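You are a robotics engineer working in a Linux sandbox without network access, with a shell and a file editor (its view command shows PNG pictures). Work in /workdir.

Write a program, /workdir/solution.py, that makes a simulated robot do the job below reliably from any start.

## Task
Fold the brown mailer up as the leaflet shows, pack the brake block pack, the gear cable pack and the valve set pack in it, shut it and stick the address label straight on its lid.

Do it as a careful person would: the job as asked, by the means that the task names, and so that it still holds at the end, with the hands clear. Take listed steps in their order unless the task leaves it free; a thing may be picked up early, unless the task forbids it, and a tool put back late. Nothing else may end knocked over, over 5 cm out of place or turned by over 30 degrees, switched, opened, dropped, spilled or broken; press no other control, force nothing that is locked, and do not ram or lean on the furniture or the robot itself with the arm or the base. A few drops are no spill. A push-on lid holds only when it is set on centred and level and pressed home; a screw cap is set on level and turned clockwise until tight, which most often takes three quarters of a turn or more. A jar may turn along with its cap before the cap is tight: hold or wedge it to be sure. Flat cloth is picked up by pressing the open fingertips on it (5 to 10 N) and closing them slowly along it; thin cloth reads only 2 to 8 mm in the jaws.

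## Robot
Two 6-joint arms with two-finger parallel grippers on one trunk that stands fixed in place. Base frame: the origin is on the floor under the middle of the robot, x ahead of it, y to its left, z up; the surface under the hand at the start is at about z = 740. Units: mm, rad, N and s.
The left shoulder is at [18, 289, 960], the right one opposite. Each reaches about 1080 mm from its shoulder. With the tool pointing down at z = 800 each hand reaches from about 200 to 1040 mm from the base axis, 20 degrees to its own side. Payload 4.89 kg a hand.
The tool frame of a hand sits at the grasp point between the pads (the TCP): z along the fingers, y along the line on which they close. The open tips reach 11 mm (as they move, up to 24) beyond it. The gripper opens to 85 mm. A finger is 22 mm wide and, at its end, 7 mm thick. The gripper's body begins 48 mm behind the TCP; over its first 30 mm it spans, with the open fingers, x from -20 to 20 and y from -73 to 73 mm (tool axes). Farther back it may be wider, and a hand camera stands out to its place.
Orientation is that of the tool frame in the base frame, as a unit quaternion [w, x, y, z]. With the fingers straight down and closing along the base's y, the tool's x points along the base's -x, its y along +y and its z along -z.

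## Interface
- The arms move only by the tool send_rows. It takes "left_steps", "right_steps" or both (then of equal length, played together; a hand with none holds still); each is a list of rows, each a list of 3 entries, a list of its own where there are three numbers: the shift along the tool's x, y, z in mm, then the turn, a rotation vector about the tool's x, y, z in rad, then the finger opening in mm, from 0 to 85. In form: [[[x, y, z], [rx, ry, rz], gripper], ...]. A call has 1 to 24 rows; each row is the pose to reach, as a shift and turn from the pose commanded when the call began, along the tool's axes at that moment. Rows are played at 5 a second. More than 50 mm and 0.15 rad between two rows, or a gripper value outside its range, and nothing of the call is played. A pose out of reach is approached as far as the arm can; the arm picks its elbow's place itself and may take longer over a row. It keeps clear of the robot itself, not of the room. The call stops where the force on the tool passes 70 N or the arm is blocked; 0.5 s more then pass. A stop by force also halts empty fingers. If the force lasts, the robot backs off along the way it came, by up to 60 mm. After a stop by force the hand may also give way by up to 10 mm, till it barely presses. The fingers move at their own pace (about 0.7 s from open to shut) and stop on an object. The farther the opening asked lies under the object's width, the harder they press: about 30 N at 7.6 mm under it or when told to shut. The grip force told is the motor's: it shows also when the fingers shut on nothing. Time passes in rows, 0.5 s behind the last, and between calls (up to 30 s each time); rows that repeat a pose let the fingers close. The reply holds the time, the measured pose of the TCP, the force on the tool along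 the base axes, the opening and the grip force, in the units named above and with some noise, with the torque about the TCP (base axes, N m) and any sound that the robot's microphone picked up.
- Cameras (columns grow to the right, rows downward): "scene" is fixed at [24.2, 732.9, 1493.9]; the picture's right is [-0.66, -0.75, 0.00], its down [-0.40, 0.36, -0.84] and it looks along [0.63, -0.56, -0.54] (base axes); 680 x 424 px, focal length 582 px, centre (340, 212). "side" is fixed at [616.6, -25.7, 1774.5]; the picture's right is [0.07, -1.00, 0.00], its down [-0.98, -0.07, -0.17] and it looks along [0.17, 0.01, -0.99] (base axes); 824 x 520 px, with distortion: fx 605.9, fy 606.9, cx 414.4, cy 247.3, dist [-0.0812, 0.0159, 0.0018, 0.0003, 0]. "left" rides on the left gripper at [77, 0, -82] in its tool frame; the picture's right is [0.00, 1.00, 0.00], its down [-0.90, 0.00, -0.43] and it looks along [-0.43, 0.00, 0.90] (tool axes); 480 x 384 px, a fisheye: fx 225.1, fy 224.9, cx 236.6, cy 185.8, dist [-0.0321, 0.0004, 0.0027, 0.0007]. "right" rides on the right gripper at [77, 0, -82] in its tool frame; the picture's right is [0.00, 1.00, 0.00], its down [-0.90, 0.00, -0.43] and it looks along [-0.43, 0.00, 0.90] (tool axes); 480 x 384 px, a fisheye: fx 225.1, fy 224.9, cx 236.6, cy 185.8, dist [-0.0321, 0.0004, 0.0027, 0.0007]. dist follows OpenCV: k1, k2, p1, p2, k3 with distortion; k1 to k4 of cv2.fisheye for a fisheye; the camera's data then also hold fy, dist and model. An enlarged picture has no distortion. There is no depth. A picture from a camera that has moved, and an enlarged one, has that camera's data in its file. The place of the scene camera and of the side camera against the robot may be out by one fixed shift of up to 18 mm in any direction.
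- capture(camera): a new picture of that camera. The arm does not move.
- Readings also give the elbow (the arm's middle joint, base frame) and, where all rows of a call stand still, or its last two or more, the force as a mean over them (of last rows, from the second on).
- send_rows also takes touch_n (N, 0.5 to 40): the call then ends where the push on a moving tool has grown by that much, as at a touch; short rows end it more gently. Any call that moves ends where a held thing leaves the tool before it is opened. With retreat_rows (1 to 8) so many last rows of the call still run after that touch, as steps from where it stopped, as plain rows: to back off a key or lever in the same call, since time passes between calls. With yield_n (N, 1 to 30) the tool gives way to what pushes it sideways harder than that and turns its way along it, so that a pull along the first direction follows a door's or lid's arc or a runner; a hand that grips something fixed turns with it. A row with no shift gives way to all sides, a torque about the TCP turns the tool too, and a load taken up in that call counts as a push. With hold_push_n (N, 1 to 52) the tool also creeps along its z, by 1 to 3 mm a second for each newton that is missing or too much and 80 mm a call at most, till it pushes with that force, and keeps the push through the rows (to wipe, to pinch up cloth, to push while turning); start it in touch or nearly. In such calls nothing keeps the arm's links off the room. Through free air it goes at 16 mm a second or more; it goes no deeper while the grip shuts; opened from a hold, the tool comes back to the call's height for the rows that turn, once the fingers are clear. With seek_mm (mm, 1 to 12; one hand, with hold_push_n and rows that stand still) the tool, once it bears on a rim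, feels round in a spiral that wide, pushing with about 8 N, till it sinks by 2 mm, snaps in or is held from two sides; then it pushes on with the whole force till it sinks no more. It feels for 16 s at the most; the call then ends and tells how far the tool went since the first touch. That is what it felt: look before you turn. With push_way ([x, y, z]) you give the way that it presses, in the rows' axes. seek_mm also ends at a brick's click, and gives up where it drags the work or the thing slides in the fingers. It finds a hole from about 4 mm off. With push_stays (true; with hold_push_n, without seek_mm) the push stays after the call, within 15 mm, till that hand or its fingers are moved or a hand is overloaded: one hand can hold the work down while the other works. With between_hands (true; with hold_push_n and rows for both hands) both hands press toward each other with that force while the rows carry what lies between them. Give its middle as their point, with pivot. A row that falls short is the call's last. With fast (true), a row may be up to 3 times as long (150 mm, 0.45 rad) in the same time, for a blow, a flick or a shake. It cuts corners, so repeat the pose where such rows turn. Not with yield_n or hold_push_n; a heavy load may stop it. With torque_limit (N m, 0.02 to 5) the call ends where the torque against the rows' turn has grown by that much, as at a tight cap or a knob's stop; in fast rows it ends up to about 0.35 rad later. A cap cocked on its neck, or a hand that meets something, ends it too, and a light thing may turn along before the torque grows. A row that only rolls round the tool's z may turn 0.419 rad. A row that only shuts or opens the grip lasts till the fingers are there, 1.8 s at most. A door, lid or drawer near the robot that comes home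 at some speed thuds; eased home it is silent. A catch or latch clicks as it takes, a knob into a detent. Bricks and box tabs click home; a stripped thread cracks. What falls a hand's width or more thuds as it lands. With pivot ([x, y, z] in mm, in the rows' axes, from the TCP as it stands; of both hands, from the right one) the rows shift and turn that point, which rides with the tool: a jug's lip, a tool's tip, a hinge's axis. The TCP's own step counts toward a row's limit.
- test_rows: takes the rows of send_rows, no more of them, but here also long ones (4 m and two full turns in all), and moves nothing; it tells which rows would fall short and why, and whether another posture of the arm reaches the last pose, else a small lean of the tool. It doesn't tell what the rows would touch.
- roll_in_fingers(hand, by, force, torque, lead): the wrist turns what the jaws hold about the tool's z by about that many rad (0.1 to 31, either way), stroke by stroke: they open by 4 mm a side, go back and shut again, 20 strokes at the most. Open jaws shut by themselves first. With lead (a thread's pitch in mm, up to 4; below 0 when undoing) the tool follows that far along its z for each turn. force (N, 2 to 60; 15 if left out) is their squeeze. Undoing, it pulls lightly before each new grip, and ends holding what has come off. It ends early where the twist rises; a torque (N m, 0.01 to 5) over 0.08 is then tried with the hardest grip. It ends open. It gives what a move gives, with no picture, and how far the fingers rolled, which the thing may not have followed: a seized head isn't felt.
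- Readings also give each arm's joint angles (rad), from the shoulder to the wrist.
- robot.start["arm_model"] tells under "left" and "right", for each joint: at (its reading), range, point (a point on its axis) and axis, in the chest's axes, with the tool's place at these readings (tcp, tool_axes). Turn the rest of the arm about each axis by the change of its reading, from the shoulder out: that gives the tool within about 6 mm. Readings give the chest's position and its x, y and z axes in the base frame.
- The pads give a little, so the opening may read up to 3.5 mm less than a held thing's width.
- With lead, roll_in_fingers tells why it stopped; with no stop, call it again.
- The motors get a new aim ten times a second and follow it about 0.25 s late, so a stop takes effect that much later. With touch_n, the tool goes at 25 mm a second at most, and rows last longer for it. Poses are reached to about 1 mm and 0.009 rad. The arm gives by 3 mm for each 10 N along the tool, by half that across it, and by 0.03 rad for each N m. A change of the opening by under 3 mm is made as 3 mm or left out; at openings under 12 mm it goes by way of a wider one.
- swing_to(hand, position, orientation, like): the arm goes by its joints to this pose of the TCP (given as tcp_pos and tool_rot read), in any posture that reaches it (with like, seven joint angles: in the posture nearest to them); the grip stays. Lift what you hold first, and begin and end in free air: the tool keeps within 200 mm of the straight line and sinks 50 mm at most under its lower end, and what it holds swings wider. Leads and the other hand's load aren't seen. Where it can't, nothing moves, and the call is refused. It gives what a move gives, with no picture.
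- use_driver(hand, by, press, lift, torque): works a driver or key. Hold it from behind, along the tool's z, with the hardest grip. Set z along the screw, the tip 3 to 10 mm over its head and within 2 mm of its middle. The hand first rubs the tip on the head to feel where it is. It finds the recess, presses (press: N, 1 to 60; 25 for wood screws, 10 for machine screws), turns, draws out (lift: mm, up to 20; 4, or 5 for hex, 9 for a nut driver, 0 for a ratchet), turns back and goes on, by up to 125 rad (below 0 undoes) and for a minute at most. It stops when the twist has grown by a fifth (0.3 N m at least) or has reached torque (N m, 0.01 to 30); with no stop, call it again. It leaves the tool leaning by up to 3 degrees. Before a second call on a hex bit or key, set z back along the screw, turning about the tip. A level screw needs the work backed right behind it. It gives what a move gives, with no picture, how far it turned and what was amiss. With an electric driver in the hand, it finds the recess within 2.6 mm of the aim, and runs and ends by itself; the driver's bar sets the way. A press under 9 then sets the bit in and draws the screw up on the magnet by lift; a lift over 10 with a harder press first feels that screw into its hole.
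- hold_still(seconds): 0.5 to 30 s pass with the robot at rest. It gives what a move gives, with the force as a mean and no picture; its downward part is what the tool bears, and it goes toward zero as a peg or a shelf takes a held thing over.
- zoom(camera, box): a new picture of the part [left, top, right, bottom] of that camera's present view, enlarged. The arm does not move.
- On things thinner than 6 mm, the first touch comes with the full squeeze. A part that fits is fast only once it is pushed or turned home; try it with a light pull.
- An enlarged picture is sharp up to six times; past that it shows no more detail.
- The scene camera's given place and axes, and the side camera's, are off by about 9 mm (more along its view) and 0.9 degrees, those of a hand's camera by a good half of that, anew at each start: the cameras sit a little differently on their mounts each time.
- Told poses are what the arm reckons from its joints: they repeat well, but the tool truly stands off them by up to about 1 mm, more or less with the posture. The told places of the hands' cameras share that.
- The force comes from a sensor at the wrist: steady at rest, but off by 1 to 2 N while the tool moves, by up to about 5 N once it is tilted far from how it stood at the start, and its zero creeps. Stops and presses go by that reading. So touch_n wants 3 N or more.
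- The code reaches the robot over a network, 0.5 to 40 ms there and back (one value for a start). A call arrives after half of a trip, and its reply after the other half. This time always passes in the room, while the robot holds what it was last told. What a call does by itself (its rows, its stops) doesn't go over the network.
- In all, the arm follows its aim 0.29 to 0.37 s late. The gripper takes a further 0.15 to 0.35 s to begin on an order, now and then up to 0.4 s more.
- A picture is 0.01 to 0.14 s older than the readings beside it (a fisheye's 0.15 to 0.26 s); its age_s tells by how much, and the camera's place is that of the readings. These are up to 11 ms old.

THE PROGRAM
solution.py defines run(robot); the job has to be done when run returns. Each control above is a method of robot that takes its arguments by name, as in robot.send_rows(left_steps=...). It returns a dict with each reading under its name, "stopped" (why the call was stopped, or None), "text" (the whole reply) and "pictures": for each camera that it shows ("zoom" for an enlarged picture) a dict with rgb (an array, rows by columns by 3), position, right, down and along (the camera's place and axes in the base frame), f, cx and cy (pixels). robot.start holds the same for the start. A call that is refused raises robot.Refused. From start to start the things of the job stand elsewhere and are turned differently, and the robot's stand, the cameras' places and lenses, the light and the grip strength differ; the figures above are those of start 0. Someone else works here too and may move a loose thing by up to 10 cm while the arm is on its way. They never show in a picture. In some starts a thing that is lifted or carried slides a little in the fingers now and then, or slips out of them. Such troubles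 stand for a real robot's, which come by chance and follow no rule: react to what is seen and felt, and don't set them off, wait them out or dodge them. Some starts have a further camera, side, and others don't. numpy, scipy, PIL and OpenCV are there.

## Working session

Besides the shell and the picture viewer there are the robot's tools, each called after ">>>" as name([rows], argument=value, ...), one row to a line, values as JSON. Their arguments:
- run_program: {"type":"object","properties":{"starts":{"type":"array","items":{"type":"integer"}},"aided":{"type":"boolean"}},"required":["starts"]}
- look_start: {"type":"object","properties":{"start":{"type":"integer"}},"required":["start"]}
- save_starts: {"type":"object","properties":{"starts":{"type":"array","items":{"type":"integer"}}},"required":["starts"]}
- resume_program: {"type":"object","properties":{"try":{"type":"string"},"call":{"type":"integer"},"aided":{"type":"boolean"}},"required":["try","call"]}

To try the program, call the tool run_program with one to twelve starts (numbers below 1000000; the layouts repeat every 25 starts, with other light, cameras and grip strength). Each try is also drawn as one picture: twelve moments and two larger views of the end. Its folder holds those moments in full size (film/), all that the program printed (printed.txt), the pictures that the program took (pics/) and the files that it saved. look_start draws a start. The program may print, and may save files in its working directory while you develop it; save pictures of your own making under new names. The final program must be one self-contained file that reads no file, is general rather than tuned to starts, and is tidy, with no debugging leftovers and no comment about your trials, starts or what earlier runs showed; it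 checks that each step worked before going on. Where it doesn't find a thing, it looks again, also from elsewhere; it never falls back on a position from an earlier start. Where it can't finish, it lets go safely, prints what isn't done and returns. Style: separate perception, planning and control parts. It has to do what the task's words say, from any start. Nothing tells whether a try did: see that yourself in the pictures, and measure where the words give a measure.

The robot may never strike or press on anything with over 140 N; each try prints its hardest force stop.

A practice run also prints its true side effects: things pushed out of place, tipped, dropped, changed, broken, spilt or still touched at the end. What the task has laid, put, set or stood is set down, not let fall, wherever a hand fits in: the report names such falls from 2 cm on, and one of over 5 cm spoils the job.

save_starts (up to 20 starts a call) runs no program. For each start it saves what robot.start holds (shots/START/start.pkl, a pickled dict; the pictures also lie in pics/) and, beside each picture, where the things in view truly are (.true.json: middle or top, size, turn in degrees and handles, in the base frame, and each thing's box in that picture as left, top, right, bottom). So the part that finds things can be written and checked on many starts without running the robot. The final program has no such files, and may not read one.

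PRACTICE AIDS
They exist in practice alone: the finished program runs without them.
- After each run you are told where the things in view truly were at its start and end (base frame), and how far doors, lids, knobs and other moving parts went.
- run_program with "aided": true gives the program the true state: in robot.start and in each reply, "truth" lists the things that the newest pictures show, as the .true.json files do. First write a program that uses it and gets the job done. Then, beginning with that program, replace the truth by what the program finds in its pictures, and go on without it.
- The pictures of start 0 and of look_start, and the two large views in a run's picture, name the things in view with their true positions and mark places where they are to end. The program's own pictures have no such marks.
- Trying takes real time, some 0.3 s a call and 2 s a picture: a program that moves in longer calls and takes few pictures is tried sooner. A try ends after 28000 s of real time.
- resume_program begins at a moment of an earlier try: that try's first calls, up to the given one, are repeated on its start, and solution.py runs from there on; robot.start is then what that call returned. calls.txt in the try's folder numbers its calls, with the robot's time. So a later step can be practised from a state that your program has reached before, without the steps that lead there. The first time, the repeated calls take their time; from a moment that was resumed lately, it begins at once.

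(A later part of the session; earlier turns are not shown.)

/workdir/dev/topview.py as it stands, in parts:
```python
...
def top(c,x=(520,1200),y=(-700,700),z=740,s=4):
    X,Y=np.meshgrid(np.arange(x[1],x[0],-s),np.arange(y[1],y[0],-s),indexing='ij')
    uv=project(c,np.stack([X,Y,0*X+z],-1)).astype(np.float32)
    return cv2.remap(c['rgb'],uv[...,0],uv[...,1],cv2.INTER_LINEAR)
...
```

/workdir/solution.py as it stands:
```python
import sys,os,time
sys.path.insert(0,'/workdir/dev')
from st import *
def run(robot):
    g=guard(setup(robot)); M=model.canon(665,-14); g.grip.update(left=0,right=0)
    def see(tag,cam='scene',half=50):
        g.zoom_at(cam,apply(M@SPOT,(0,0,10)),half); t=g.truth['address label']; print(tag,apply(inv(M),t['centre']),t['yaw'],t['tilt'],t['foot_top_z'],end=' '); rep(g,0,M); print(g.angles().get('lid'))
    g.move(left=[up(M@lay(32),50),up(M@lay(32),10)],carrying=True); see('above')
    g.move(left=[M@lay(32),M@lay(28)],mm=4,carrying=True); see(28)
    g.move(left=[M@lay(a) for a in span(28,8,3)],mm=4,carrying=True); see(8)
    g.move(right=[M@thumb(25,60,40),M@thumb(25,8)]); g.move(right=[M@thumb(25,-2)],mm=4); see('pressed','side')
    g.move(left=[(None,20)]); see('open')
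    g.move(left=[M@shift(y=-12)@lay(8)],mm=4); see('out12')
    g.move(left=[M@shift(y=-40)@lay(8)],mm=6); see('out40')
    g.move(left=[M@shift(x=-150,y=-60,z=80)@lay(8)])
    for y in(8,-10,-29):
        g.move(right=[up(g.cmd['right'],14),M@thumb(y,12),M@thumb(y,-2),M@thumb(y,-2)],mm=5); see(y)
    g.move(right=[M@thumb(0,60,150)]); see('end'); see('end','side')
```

View /workdir/start0/pics/000_side.png

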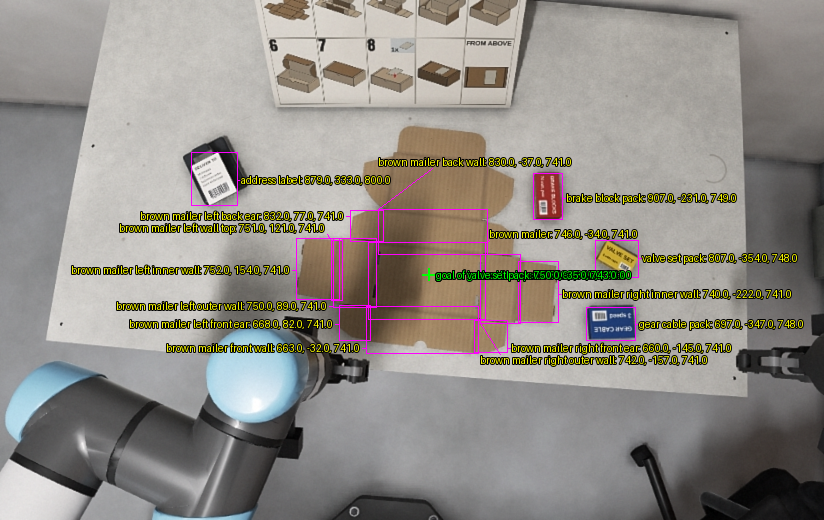

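```bash
cd /workdir; for r in 029 031 041 042 044 045 046 047 049; do echo "== $r"; sed -n '4,$p' runs/${r}_start0/solution.py; done
```

```text
== 029
def run(robot):
    g=guard(setup(robot)); M=truth(g,'start')
    e=find_edge(g); M=drag(g,model.canon(e+39,-10))
    look(g,'look',M,'side',half=260)
    M=kink_back(g,M); M=front_wall(g,M); back_wall(g,M); M=release_back(g,truth(g))
    look(g,'look',M,'side',half=260)
    M=ears(g,M,1); rise(g,930); M=ears(g,M,-1); rise(g,930)
    look(g,'look',M,'side',half=260)
== 031
def run(robot):
    g=guard(setup(robot)); M=model.canon(632,-10); standby(g,M)
    look(g,'look',M,'side',p=(90,0,30),half=70)
    side(g,M,1)
== 041
def run(robot):
    g=guard(setup(robot)); M=model.canon(632,-10)
    look(g,'look',M,'side',p=(90,0,30),half=70)
    side(g,M,1); rise(g,930); standby(g,M)
    M,_=look(g,'look',M,'side',p=(-90,0,30),half=70)
    side(g,M,-1); rise(g,930); standby(g,M)
    look(g,'look',M,'side',half=150)
== 042
def run(robot):
    g=guard(setup(robot)); M=model.canon(634,-14)
    M,_=look(g,'look',M,'side',half=150)
    M=slide_back(g,M,model.canon(662,-14))
    for n in PACKS: pack(g,M,n)
    standby(g,M)
    look(g,'look',M,'side',half=150)
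    for n in PACKS: print(n,apply(inv(truth(g)),g.truth[n]['centre']),g.truth[n]['yaw'])
== 044
def run(robot):
    g=guard(setup(robot)); M,_=look(g,'look',model.canon(664,-14),'side',half=150)
    for n in PACKS: pack(g,M,n)
    standby(g,M)
    M,_=look(g,'look',M,'side',half=150)
    for n in PACKS: print(n,apply(inv(truth(g)),g.truth[n]['centre']),g.truth[n]['yaw'])
    look(g,'look',M,'side',p=(0,90,150),half=50)
    right_lid(g,M)
    lid_wing(g,M,1)
    g.move(left=[(None,50)]); truth(g,'let go'); g.sync('left'); g.move(left=[up(g.cmd['left'],80)]); standby(g,M,['left'])
    look(g,'look',M,'side',half=150)
== 045
def run(robot):
    g=guard(setup(robot)); M,_=look(g,'look',model.canon(664,-14),'side',p=(0,60,150),half=50)
    M=model.canon(664,-14)
    L=g.cmd['left']; g.move(left=[pose(-200*M[:3,0])@L,(M@mirror(model.tp((220,-30,130),lean(30,0),cam(-80)),-1),0)])
    C=M@mirror(top_grip(),-1)
    g.move(right=[(up(pose(200*M[:3,0])@C,80),50),up(C,80),C]); g.move(right=[(None,0)]); truth(g,'pinched')
    lid_wing(g,M,-1)
    look(g,'look',M,'scene',p=(0,50,150),half=50)
    tuck(g,M); close(g,M)
    look(g,'look',M,'side',half=100)
    look(g,'look',M,'scene',half=100)
== 046
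def run(robot):
    g=guard(setup(robot)); M=model.canon(663,-13); g.grip.update(left=60,right=0)
    bear(g,'left',22,k=2.5)
    look(g,'look',M,'scene',p=(0,20,120),half=60)
    tuck(g,M); close(g,M)
    look(g,'look',M,'side',half=100)
    look(g,'look',M,'scene',half=100)
== 047
def run(robot):
    g=guard(setup(robot)); M=model.canon(665,-13); g.grip.update(left=60,right=44)
    look(g,'look',M,'scene',p=(0,-20,60),half=60)
    P=lambda *a:(M@push(*a)[0],a[1])
    for a in((71,56),(76,66),(82,66),(86,66),(90,66),(90,66,2),(90,66,5)):
        g.move(right=[P(*a)],mm=3); rep(g,0,M); truth(g,a); fine(g,'lid','tuck flap')
    dwell(g)
    for a in((90,66,0),(87,66),(84,66),(80,66),(75,66)):
        g.move(right=[P(*a)],mm=3); rep(g,0,M); truth(g,a); fine(g,'lid','tuck flap')
    look(g,'look',M,'scene',p=(0,-20,60),half=60)
== 049
def run(robot):
    g=guard(setup(robot)); M=model.canon(665,-14); g.grip.update(left=60,right=66)
    g.move(left=[up(g.cmd['left'],120)],right=[up(g.cmd['right'],100)]); g.sync('left')
    g.move(right=[(M@model.tp((250,-30,150),lean(10,0),cam(-100)),0)])
    look(g,'look',M,'side',p=(0,0,60),half=70)
    L=pose((879,333,800),rot((0,0,1),-57))
    def see(tag,p=(0,0,-10),half=55):
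        g.zoom_at('scene',apply(L,p),half); t=g.truth['address label']; print(tag,t['centre'],t['size'],t['yaw'],t['tilt'],t['foot_top_z'],g.r['left_contact_force'],g.r['left_grip_width'],g.truth.get('label stand',{}).get('centre'))
    see('start')
    N=L@nip()
    g.move(left=[(up(N@shift(z=-60),80),30),L@shift(y=-40)@nip()]); g.note(robot.capture(camera='left')); see('before')
    g.move(left=[N],mm=10); see('in')
    g.move(left=[(None,0)]); see('shut')
    g.move(left=[L@shift(y=2,z=10)@nip()],mm=5); see('up10')
    g.move(left=[L@shift(y=6,z=25)@nip()],mm=5); see('up25')
    g.move(left=[L@shift(y=8,z=50)@nip()],mm=5); see('up50',(0,0,20))
    g.move(left=[L@shift(y=8,z=90)@nip()],mm=10); see('up90',(0,0,70)); g.note(robot.capture(camera='left'))
```

```bash
cd /workdir; for r in 029 031 041; do echo "== $r"; cut -c1-230 runs/${r}_start0/printed.txt | head -60; done
```

```text
== 029
start [746.0, -34.0, 741.0] -92.0 0 {}
edge 590.1
drag [746.0, -34.0, 741.0] -92.0 0 {}
drag [639.0, -5.0, 742.0] -92.0 0 {}
drag [630.0, -10.0, 742.0] -90.0 0 {}
look [([630.0, -10.0, 742.0], -90.0, 0)] {'left wall top': 0.6}
bear left [-5.6, 2.4, 18.1] 2
kink l[10.2 88.7  5.9] F[-1.8 -3.8 18. ] r[ 37.6 -30.8 131.5] F[ 0.5 -0.2  0.4]
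kink [657.0, -10.0, 789.0] -90.0 60 {'back wall': 59.8, 'front wall': 4.7}
rest [637.0, -10.0, 768.0] -90.0 29 {'back wall': 28.6, 'front wall': 1.4}
free [637.0, -10.0, 768.0] -90.0 29 {'back wall': 28.4, 'front wall': 1.4}
bear left [-5.6, 1.4, 19.8] 2
held [629.0, -10.0, 741.0] -90.0 0 {'back wall': 27.6, 'front wall': 1.2}
155 [632.0, -10.0, 741.0] -89.0 0 {'front wall': 152.5, 'back wall': 27.1, 'right front ear': -50.1, 'left front ear': -50.1}
front [631.0, -10.0, 742.0] -89.0 0 {'front wall': 86.8, 'right front ear': -24.4, 'back wall': 27.1, 'left front ear': -24.4}
bear left [-5.7, 1.2, 20.7] 3
held [632.0, -10.0, 741.0] -89.0 0 {'front wall': 86.8, 'back wall': 27.0, 'left front ear': -24.4, 'right front ear': -24.4}
82 l[10.3 -8.1  4.9] F[-0.9 -5.5 23. ] r[ 96.7  73.7 135.3] F[-0.9  1.9  0.5]
82 [632.0, -10.0, 741.0] -89.0 0 {'right lid wing': 2.3, 'front wall': 86.8, 'back wall': 83.3, 'lid': 7.6, 'left front ear': -24.4}
rest [632.0, -10.0, 741.0] -89.0 0 {'front wall': 86.8, 'right lid wing': 1.4, 'back wall': 41.0, 'left front ear': -24.4, 'right front ear': -24.4}
bear left [-3.9, -0.7, 19.6] 2
124 l[-161.4   10.4    6.5] F[-0.6 -2.4 18.5] r[ 96.4 -25.2 109.1] F[0.2 1.8 1.3]
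124 [632.0, -10.0, 742.0] -89.0 0 {'right lid wing': 3.6, 'left front ear': -24.4, 'right front ear': -24.4, 'lid': 5.9}
slid l[-161.4   10.3    6.5] F[-0.5 -2.8 18.5] r[36.7 23.  39.9] F[-0.1  1.2  3.6]
slid [632.0, -10.0, 741.0] -89.0 0 {'back wall': 135.3, 'lid': 1.6, 'right lid wing': 1.5, 'left front ear': -24.4}
155 l[-161.4   10.2    6.5] F[-0.4 -2.7 17.9] r[36.8 14.7 29.7] F[-0.6  6.4 19.5]
155 [631.0, -10.0, 741.0] -89.0 0 {'back wall': 149.6, 'left back ear': -31.5, 'right back ear': -31.5, 'lid': 1.6, 'right lid wing': 1.5, 'front wall': 86.7}
let go [631.0, -10.0, 741.0] -89.0 0 {'back wall': 152.2, 'right back ear': -43.7, 'front wall': 84.4, 'right front ear': -24.4}
reclined l[-24.8 -48.3 163.7] F[ 0.5 -1.8 -0.7] r[36.8 13.6 28.1] F[-0.1  3.8 13.5]
reclined [631.0, -10.0, 741.0] -89.0 0 {'tuck flap': -4.5, 'back wall': 151.5, 'right back ear': -42.9, 'lid': -45.2, 'front wall': 84.1, 'right front ear': -24.4}
left off [631.0, -10.0, 741.0] -89.0 0 {'back wall': 153.3, 'right back ear': -47.9, 'lid': -22.1, 'front wall': 84.1, 'tuck flap': -1.4, 'right front ear': -24.4, 'left back ear': -47.9}
bear left [-4.1, 1.1, 20.6] 2
released [632.0, -10.0, 742.0] -90.0 0 {'right back ear': -29.3, 'left back ear': -29.3, 'left front ear': -24.4, 'back wall': 90.0}
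   STOP: stopped in row 3 (left hand): the held thing left the tool; the commanded pose is now the measured one
back [632.0, -10.0, 741.0] -90.0 0 {'left back ear': -29.3, 'left front ear': -24.4, 'right back ear': -29.3}
look [([632.0, -10.0, 741.0], -90.0, 0)] {'left wall top': -0.6, 'left inner wall': 0.6, 'left back ear': -29.3, 'right lid wing': 0.6, 'left front ear': -24.4, 'right back ear': -29.3}
bear left [-5.3, 2.7, 18.6] 2
held [632.0, -10.0, 741.0] -90.0 0 {'back wall': 89.9, 'front wall': 84.0, 'left back ear': -29.3, 'left front ear': -24.4, 'lid': -20.9, 'right back ear': -29.3}
135 l[-37.5   2.5   3.9] F[-2.2 -4.9 18.7] r[72.2 22.5 24.7] F[1.9 0.5 0.8]
135 [632.0, -10.0, 741.0] -90.0 0 {'right back ear': 130.7, 'back wall': 86.3, 'front wall': 84.0, 'right front ear': -24.3, 'left back ear': -29.2, 'left front ear': -24.3}
rest [632.0, -10.0, 741.0] -90.0 0 {'back wall': 83.2, 'front wall': 84.0, 'left back ear': -29.2, 'left front ear': -24.3, 'lid': -20.5}
135 l[-37.4   2.9   4.1] F[-1.8 -3.8 18.5] r[ 74.8 -21.2  25. ] F[0.9 1.7 1.2]
135 [632.0, -10.0, 741.0] -90.0 0 {'right front ear': 132.7, 'right back ear': 74.6, 'back wall': 83.2, 'front wall': 86.2, 'left front ear': -24.3, 'left back ear': -29.2}
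rest [632.0, -10.0, 741.0] -90.0 0 {'back wall': 83.2, 'front wall': 82.6, 'left back ear': -29.2, 'left front ear': -24.3, 'right front ear': 75.9, 'lid': -20.5}
ears [632.0, -10.0, 742.0] -90.0 0 {'lid': -20.5, 'right front ear': 75.9, 'tuck flap': -1.3, 'right back ear': 74.6, 'back wall': 83.2}
bear right [-2.6, -1.2, 18.0] 2
held [632.0, -10.0, 741.0] -90.0 0 {'right front ear': 75.9, 'right back ear': 74.6, 'front wall': 82.6, 'back wall': 83.2, 'lid': -20.5, 'tuck flap': -1.3}
135 l[-72.3  22.9  25.5] F[-1.6 -1.2  0.2] r[37.9  2.1  4. ] F[-0.6 -0.9 17.9]
135 [632.0, -10.0, 741.0] -90.0 0 {'left back ear': 129.2, 'right front ear': 75.9, 'right back ear': 74.6, 'back wall': 85.4, 'front wall': 82.6, 'left front ear': -24.3}
rest [632.0, -10.0, 741.0] -90.0 0 {'right front ear': 75.9, 'right back ear': 74.6, 'front wall': 82.6, 'back wall': 83.7, 'left back ear': 73.8}
135 l[-75.  -20.9  25.1] F[-2.1 -0.4 -0.4] r[37.9  2.2  4. ] F[-0.1 -0.3 17.9]
135 [632.0, -10.0, 741.0] -90.0 0 {'left front ear': 132.5, 'left back ear': 73.7, 'right front ear': 75.9, 'right back ear': 74.6, 'front wall': 86.5, 'back wall': 83.7}
rest [632.0, -10.0, 741.0] -90.0 0 {'right front ear': 75.8, 'right back ear': 74.6, 'front wall': 82.7, 'back wall': 83.7, 'left front ear': 75.7, 'lid': -20.5}
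ears [632.0, -10.0, 741.0] -90.0 0 {'lid': -20.5, 'left front ear': 75.7, 'tuck flap': -1.2, 'right front ear': 75.8, 'right back ear': 74.6, 'left back ear': 73.7}
look [([632.0, -10.0, 741.0], -90.0, 0)] {'lid': -20.5, 'tuck flap': -1.2, 'right lid wing': 0.6, 'right front ear': 75.8, 'right back ear': 74.6, 'front wall': 82.7, 'back wall': 83.7, 'left front ear': 75.7, 'left back ear': 73.
== 031
look [([632.0, -10.0, 741.0], -90.0, 0)] {'right lid wing': 0.6, 'right front ear': 82.8, 'left front ear': 82.4, 'left wall top': -0.6, 'right back ear': 81.0, 'left back ear': 80.5}
bear left [-4.9, 2.3, 18.8] 2
held [632.0, -10.0, 741.0] -90.0 0 {'left front ear': 82.4, 'left back ear': 80.5, 'front wall': 80.3, 'back wall': 80.3, 'lid': -20.6, 'right front ear': 82.8, 'right back ear': 81.0}
88 l[-38.9   5.5   4.1] F[-3.1  4.3 17.2] r[104.2  -7.8  45.4] F[ 5.   0.4 -1. ]
88 [653.0, -2.0, 741.0] -71.0 0 {'right front ear': 89.6, 'left front ear': 82.2, 'front wall': 80.4, 'left back ear': 80.3, 'back wall': 79.7, 'right outer wall': 90.0, 'right back ear': 89.6}
slid l[-38.9   5.2   4.1] F[-3.2  3.5 16.8] r[125.1  -8.2  88.4] F[0.1 1.5 1.2]
slid [653.0, -2.0, 741.0] -71.0 0 {'left front ear': 82.2, 'front wall': 80.9, 'left back ear': 80.3, 'back wall': 79.7, 'right front ear': 82.8, 'right outer wall': 42.8, 'lid': -20.7}
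60 l[-34.3  -5.1   4.1] F[-1.6  3.8 17.2] r[86.7 -8.  75.7] F[0.7 0.7 0.7]
60 [653.0, -2.0, 741.0] -71.0 0 {'left front ear': 82.2, 'front wall': 80.9, 'right front ear': 82.8, 'left back ear': 80.3, 'back wall': 79.7, 'right back ear': 81.0, 'right outer wall': 42.8}
90 l[-34.3  -5.2   4.1] F[-1.4  3.4 17.1] r[76.5 -8.  58.1] F[0.4 0.7 0. ]
90 [653.0, -2.0, 741.0] -71.0 0 {'right front ear': 82.8, 'left front ear': 82.2, 'right back ear': 81.0, 'front wall': 80.9, 'right outer wall': 42.8, 'left back ear': 80.3, 'back wall': 79.7}
120 l[-34.5  -5.5   4. ] F[-1.6  2.8 17.1] r[77.6 -8.  43.4] F[0.3 0.6 0.3]
120 [652.0, -2.0, 741.0] -71.0 0 {'right front ear': 84.8, 'right back ear': 81.0, 'right outer wall': 42.8, 'left front ear': 82.2, 'front wall': 85.4, 'left back ear': 80.3, 'back wall': 79.7}
150 l[-34.4  -5.5   4. ] F[-1.8  2.1 17.3] r[82.8 -7.9 32.4] F[-0.3  0.7  0.3]
150 [652.0, -2.0, 741.0] -71.0 0 {'right front ear': 84.5, 'right outer wall': 42.8, 'right back ear': 81.0, 'left front ear': 82.2, 'front wall': 85.4, 'left back ear': 80.3, 'back wall': 79.7}
170 l[-34.4  -5.6   4. ] F[-1.6  2.2 17.5] r[87.9 -7.7 26.7] F[0.1 0.7 0.4]
170 [652.0, -2.0, 741.0] -71.0 0 {'right front ear': 85.4, 'right outer wall': 42.8, 'right back ear': 81.0, 'left front ear': 82.2, 'front wall': 85.3, 'left back ear': 80.3, 'back wall': 79.7}
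180 l[-34.4  -5.6   4. ] F[-1.4  1.8 17.5] r[90.9 -7.7 26.1] F[-0.4  0.6 -0.2]
180 [652.0, -2.0, 741.0] -71.0 0 {'right front ear': 84.9, 'right outer wall': 42.8, 'right back ear': 81.0, 'left front ear': 82.2, 'front wall': 85.2, 'left back ear': 80.3, 'back wall': 79.7}
3.2 24.5
shut [652.0, -3.0, 741.0] -71.0 0 {'right front ear': 89.7, 'right outer wall': 42.8, 'right back ear': 81.0, 'left front ear': 82.2, 'front wall': 85.0, 'left back ear': 80.3, 'back wall': 79.7}
open [652.0, -3.0, 741.0] -71.0 0 {'right front ear': 82.8, 'right outer wall': 42.8, 'right back ear': 81.0, 'left front ear': 82.2, 'front wall': 85.1, 'left back ear': 80.3, 'back wall': 79.7}
== 041
look [([632.0, -10.0, 741.0], -90.0, 0)] {'right lid wing': 0.6, 'right front ear': 82.8, 'left front ear': 82.4, 'left wall top': -0.6, 'right back ear': 81.0, 'left back ear': 80.5}
bear left [-6.9, 3.2, 27.5] 2
held [632.0, -10.0, 741.0] -90.0 0 bw=80 fw=80 lbe=80 lfe=82 lid=-21 rbe=81 rfe=83
back [632.0, -10.0, 741.0] -90.0 0 bw=92 fw=80 lbe=80 lfe=82 rbe=81 rfe=83
front [632.0, -10.0, 741.0] -90.0 0 bw=91 fw=93 lbe=80 lfe=82 lid=-21 rbe=81 rfe=83
upright [632.0, -10.0, 741.0] -90.0 0 bw=91 fw=87 lbe=80 lfe=82 lid=-21 rfe=83
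lF[-2,-4,27] rF[3,0,-1] 66 [634.0, -10.0, 741.0] -90.0 0 bw=86 fw=86 lbe=80 lfe=82 rbe=85 rfe=85 row=60
rest [634.0, -10.0, 741.0] -90.0 0 bw=86 fw=86 lbe=80 lfe=82 rfe=83 row=30
lF[-2,-3,26] rF[1,2,1] up [634.0, -10.0, 741.0] -90.0 0 bw=84 fw=84 lbe=80 lfe=82 rfe=89 riw=4 row=87 rwt=5
lF[-2,-3,26] rF[2,2,2] 80 [634.0, -10.0, 741.0] -90.0 0 bw=84 fw=84 lbe=80 lfe=82 rbe=90 rfe=90 riw=12 row=90 rwt=70
lF[3,-2,26] rF[-13,1,-6] out [634.0, -12.0, 741.0] -90.0 0 bw=84 fw=84 lbe=80 lfe=82 rbe=90 rfe=90 riw=109 row=90 rwt=71
lF[4,-2,26] rF[-14,0,8] down [634.0, -12.0, 741.0] -90.0 0 bw=84 fw=84 lbe=80 lfe=82 rbe=89 rfe=89 riw=102 row=90 rwt=79
open [634.0, -12.0, 741.0] -90.0 0 bw=84 fw=84 lbe=80 lfe=82 rbe=89 rfe=89 riw=100 row=90 rwt=80
    ['heard: click, click']
lF[3,-1,25] rF[0,-2,16] top [634.0, -12.0, 741.0] -90.0 0 bw=88 fw=88 lbe=80 lfe=82 rbe=90 rfe=90 riw=96 row=90 rwt=83
free [634.0, -12.0, 741.0] -90.0 0 bw=88 fw=88 lbe=80 lfe=82 rbe=90 riw=96 row=90 rwt=83
look [([633.0, -11.0, 741.0], -90.0, 0)] {'right wall top': 83.1, 'right front ear': 89.5, 'right outer wall': 89.5, 'left front ear': 82.4, 'right inner wall': 96.1, 'right back ear': 89.5}
bear right [-2.5, 4.0, 25.3] 2
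held [634.0, -12.0, 742.0] -90.0 0 bw=88 fw=88 lfe=82 lid=-21 rbe=89 rfe=89 riw=94 row=89 rwt=85
lF[-1,0,-1] rF[-2,-1,25] 66 [635.0, -13.0, 743.0] -91.0 1 bw=88 fw=88 lfe=85 low=55 rbe=89 rfe=89 riw=94 row=89 rwt=86
rest [635.0, -13.0, 742.0] -91.0 0 bw=88 fw=88 lfe=82 low=27 rbe=89 rfe=89 riw=94 row=89 rwt=86
lF[-1,-1,-1] rF[-3,1,24] up [635.0, -14.0, 742.0] -91.0 0 bw=88 fw=88 liw=4 lwt=5 rbe=89 rfe=89 riw=93 row=89 rwt=86
lF[-2,0,2] rF[-2,0,24] 80 [635.0, -14.0, 741.0] -91.0 0 lbe=90 lfe=90 liw=12 low=90 lwt=70 rbe=89 rfe=89 riw=93 row=89 rwt=86
lF[13,0,-6] rF[-4,0,25] out [635.0, -13.0, 743.0] -91.0 1 lbe=90 lfe=90 liw=110 low=90 lwt=71 rbe=89 rfe=89 riw=92 row=90 rwt=87
    ['heard: click, click']
lF[14,-2,8] rF[-9,2,22] down [635.0, -12.0, 741.0] -91.0 0 lbe=90 lfe=90 liw=100 low=90 lwt=80 rbe=89 rfe=89 riw=92 row=89 rwt=87
open [635.0, -12.0, 742.0] -91.0 0 bw=88 fw=88 liw=98 low=90 lwt=81 rbe=89 rfe=89 riw=92 row=89 rwt=87
lF[-1,-4,15] rF[-7,3,23] top [635.0, -13.0, 741.0] -91.0 0 lbe=90 lfe=90 liw=95 low=90 lwt=84 rbe=89 rfe=89 riw=92 row=89 rwt=87
free [635.0, -13.0, 742.0] -91.0 0 bw=89 fw=89 liw=95 lwt=85 rbe=89 rfe=89 riw=92 row=89 rwt=87
look [([634.0, -14.0, 741.0], -91.0, 0)] {'right wall top': 86.8, 'left wall top': 84.7, 'right outer wall': 89.5, 'right front ear': 89.5, 'left front ear': 89.5, 'right inner wall': 92.5, 'left outer wall': 89.5, 'left inner wal
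```

```bash
cd /workdir; cat dev/mont.py; ls runs/049_start0/pics | grep png | tr '\n' ' '; python3 dev/mont.py 049 420 3 1,2,3,8,9,0; python3 - <<'E'
import json,pickle
st=pickle.load(open('shots/0/start.pkl','rb'))
print(st.keys()); print({k:v for k,v in st['pictures']['left'].items() if k!='rgb'})
print(st['arm_model']['left'])
for t in json.load(open('shots/0/pics/000_scene.true.json'))[:20] if isinstance(json.load(open('shots/0/pics/000_scene.true.json')),list) else []: print(str(t)[:260])
E
```

```text
import sys,cv2,glob,numpy as np
run=sys.argv[1]; W=int(sys.argv[2]) if len(sys.argv)>2 else 420; cols=int(sys.argv[3]) if len(sys.argv)>3 else 3
F=sorted(glob.glob(f'/workdir/runs/{run}*/pics/*.png'))
if len(sys.argv)>4: F=[F[int(i)] for i in sys.argv[4].split(',')]
H=int(W*0.66); ims=[]
for f in F:
    i=cv2.imread(f); k=min(W/i.shape[1],H/i.shape[0]); i=cv2.resize(i,None,fx=k,fy=k,interpolation=cv2.INTER_AREA); o=np.zeros((H,W,3),np.uint8); o[:min(H,i.shape[0]),:min(W,i.shape[1])]=i[:H,:W]
    cv2.putText(o,f.split('/')[-1][:3],(3,14),0,0.5,(0,255,255),1); ims.append(o)
while len(ims)%cols: ims.append(0*ims[0])
cv2.imwrite('/workdir/pics/t.png',np.vstack([np.hstack(ims[i:i+cols]) for i in range(0,len(ims),cols)]))
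304_zoom.png 308_zoom.png 309_zoom.png 311_left.png 312_zoom.png 314_zoom.png 316_zoom.png 318_zoom.png 320_zoom.png 322_zoom.png 324_zoom.png 325_left.png dict_keys(['stopped', 'text', 'time_s', 'left_tcp_pos', 'left_tool_rot', 'left_contact_force', 'left_ft_torque', 'left_grip_width', 'left_finger_force', 'left_joint angles', 'left_elbow', 'right_tcp_pos', 'right_tool_rot', 'right_contact_force', 'right_ft_torque', 'right_grip_width', 'right_finger_force', 'right_joint angles', 'right_elbow', 'chest position', 'chest axes', 'pictures', 'arm_model'])
{'position': array([ 520.2,  106.3, 1070.7]), 'right': array([ 4.e-04,  1.e+00, -1.e-04]), 'down': array([ 9.030e-01, -3.000e-04,  4.296e-01]), 'along': array([ 4.296e-01, -3.000e-04, -9.030e-01]), 'f': 225.1, 'cx': 236.6, 'cy': 185.8, 'fy': 224.9, 'dist': array([-0.0321,  0.0004,  0.0027,  0.0007]), 'model': 'fisheye', 'age_s': 0.232}
{'at': [0.31067, 0.32865, 0.0, 1.58127, 1.91009, 1.57062, 0.31032], 'range': [[-2.96706, 2.96706], [-1.65806, 1.95477], [0.0, 0.0], [0.03491, 2.86234], [-1.15192, 4.76475], [-2.96706, 2.96706], [-3.05433, 3.05433]], 'point': [[60.0, 420.0, 0.0], [17.8, 288.6, 0.0], [17.8, 288.6, 0.0], [188.4, 371.4, 402.3], [540.4, 258.4, 271.9], [501.6, 137.5, 271.9], [596.8, 106.9, 171.9]], 'axis': [[0.0, 0.0, -1.0], [0.3057, 0.9521, 0.0], [0.0, 0.0, 0.0], [0.3057, 0.9521, 0.0], [-0.3057, -0.9521, 0.0], [0.9521, -0.3057, 0.0001], [0.0, 0.0002, 1.0]], 'slides': [False, False, False, False, False, False, False], 'tcp': [596.8, 106.9, 29.8], 'tool_axes': [[-1.0, 0.0002, 0.0], [0.0002, 1.0, -0.0002], [0.0, -0.0002, -1.0]]}
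```

View /workdir/pics/t.png

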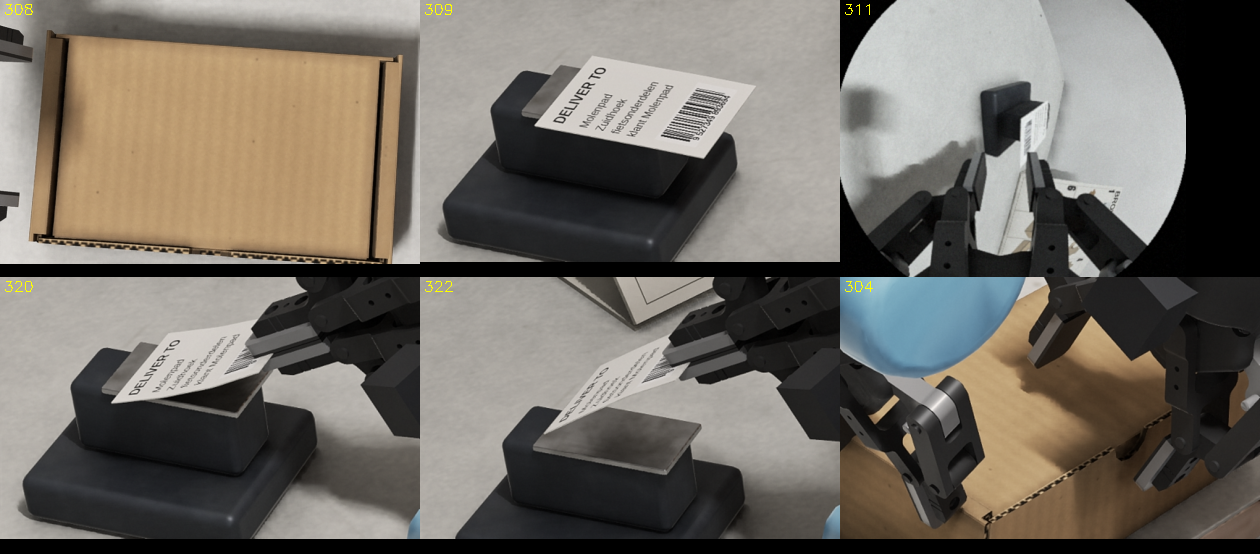

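```bash
cd /workdir; cat > dev/layouts.py <<'E'
import json,glob,pickle,numpy as np,cv2,sys
sys.path.insert(0,'/workdir/dev')
from topview import top
out={}
for i in range(25):
    T={}
    for f in glob.glob(f'/workdir/shots/{i}/pics/*.true.json'):
        j=json.load(open(f)); j=j if isinstance(j,list) else j.get('things',j)
        for t in j: T[t['name']]=t
    st=pickle.load(open(f'/workdir/shots/{i}/start.pkl','rb'))
    E=[]
    for h in('left','right'):
        im=top(st['pictures'][h],x=(500,760),y=(-450,450),s=1).astype(float).mean(2)
        g=np.median(im[:-4]-im[4:],axis=1); E.append(760-2-int(np.argmax(g)))
    out[i]=dict(edge=E,cams=list(st['pictures']),**{n:(*T[n]['centre'],T[n].get('yaw')) for n in T if n in('brown mailer','address label','brake block pack','gear cable pack','valve set pack','label stand') or 'leaf' in n})
    print(i,E,' | '.join(f"{n.split()[0][:3]} {v[0]:.0f},{v[1]:.0f},{v[3]}" for n,v in sorted(out[i].items()) if n not in('edge','cams')))
json.dump(out,open('/workdir/dev/layouts.json','w'))
E
python3 dev/layouts.py
```

```text
0 [580, 589] add 879,333,-57.0 | bra 907,-231,-174.0 | bro 746,-34,-92.0 | gea 697,-347,96.0 | val 807,-354,-116.0
1 [586, 591] add 708,331,-59.0 | bra 856,-219,-95.0 | bro 717,28,-91.0 | gea 743,-317,106.0 | lab 736,347,-59.0 | val 935,-322,75.0
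2 [588, 593] add 806,297,-120.0 | bra 892,-415,-70.0 | bro 797,-63,-118.0 | gea 793,-434,-41.0 | lab 834,281,-120.0 | val 761,-323,-52.0
3 [596, 580] add 833,302,-65.0 | bra 864,-201,42.0 | bro 724,15,-62.0 | gea 732,-262,-80.0 | lab 862,316,-65.0 | val 851,-382,-29.0
4 [637, 637] add 885,369,-71.0 | bra 702,-214,13.0 | bro 861,42,68.0 | gea 958,-191,10.0 | lab 915,379,-71.0 | val 895,-363,-85.0
5 [585, 594] add 660,330,-100.0 | bra 703,-271,-157.0 | bro 709,27,-100.0 | gea 833,-318,-115.0 | lab 691,325,-100.0 | val 857,-177,-11.0
6 [578, 587] add 896,270,-64.0 | bra 763,-378,19.0 | bro 697,26,-86.0 | gea 801,-207,67.0 | val 665,-258,-179.0
7 [627, 639] add 877,320,-129.0 | bra 1019,-172,82.0 | bro 741,47,-101.0 | gea 835,-184,175.0 | lab 902,300,-129.0 | val 828,-316,113.0
8 [590, 592] add 757,385,-116.0 | bra 689,-361,-155.0 | bro 735,-37,-104.0 | gea 864,-335,116.0 | val 925,-244,-152.0
9 [588, 587] add 783,275,-90.0 | bra 675,-411,109.0 | bro 823,-62,43.0 | gea 856,-453,120.0 | lab 815,275,-90.0 | val 779,-285,165.0
10 [585, 588] add 905,188,-90.0 | bra 826,-310,62.0 | bro 730,-56,-85.0 | gea 671,-332,121.0 | val 762,-469,-23.0
11 [586, 596] add 769,255,-95.0 | bra 746,-355,-107.0 | bro 704,-12,-100.0 | gea 893,-333,-37.0 | lab 801,252,-95.0 | val 802,-233,27.0
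12 [693, 684] add 781,348,-98.0 | bra 756,-323,-103.0 | bro 869,8,67.0 | gea 922,-305,122.0 | lab 812,344,-98.0 | val 1005,-124,116.0
13 [507, 587] add 875,415,-82.0 | bra 671,-225,115.0 | bro 682,117,-87.0 | gea 762,-349,-130.0 | lab 906,420,-82.0 | val 811,-87,10.0
14 [590, 596] add 898,200,-115.0 | bra 905,-358,39.0 | bro 720,-95,-100.0 | gea 952,-487,58.0 | val 734,-410,91.0
15 [589, 589] add 680,295,-69.0 | bra 650,-278,-14.0 | bro 755,-42,-94.0 | gea 863,-274,5.0 | lab 710,307,-69.0 | val 729,-391,-80.0
16 [590, 591] add 871,358,-109.0 | bra 760,-255,16.0 | bro 739,-6,-90.0 | gea 895,-358,79.0 | val 885,-227,-135.0
17 [595, 593] add 799,341,-109.0 | bra 931,-325,-176.0 | bro 783,23,-147.0 | gea 734,-380,166.0 | lab 829,330,-109.0 | val 780,-265,-53.0
18 [640, 637] add 951,307,-121.0 | bra 895,-462,28.0 | bro 762,-54,-121.0 | gea 726,-404,96.0 | val 791,-340,87.0
19 [586, 576] add 916,318,-74.0 | bra 679,-308,-13.0 | bro 743,77,-128.0 | gea 876,-356,35.0 | val 816,-226,134.0
20 [590, 599] add 761,355,-68.0 | bra 661,-267,153.0 | bro 784,73,-54.0 | gea 684,-160,-34.0 | lab 791,367,-68.0 | val 779,-324,-94.0
21 [687, 691] add 772,363,-124.0 | bra 832,-356,-159.0 | bro 846,-23,52.0 | gea 1007,-366,-83.0 | val 941,-217,74.0
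22 [582, 590] add 873,215,-72.0 | bra 918,-394,-87.0 | bro 763,-85,-86.0 | gea 790,-357,-85.0 | val 704,-407,-41.0
23 [582, 590] add 872,230,-67.0 | bra 809,-323,-60.0 | bro 738,-36,-116.0 | gea 664,-326,-128.0 | val 897,-327,-171.0
24 [635, 644] add 942,380,-99.0 | bra 691,-293,-72.0 | bro 867,99,60.0 | gea 873,-259,9.0 | val 790,-182,-12.0
```

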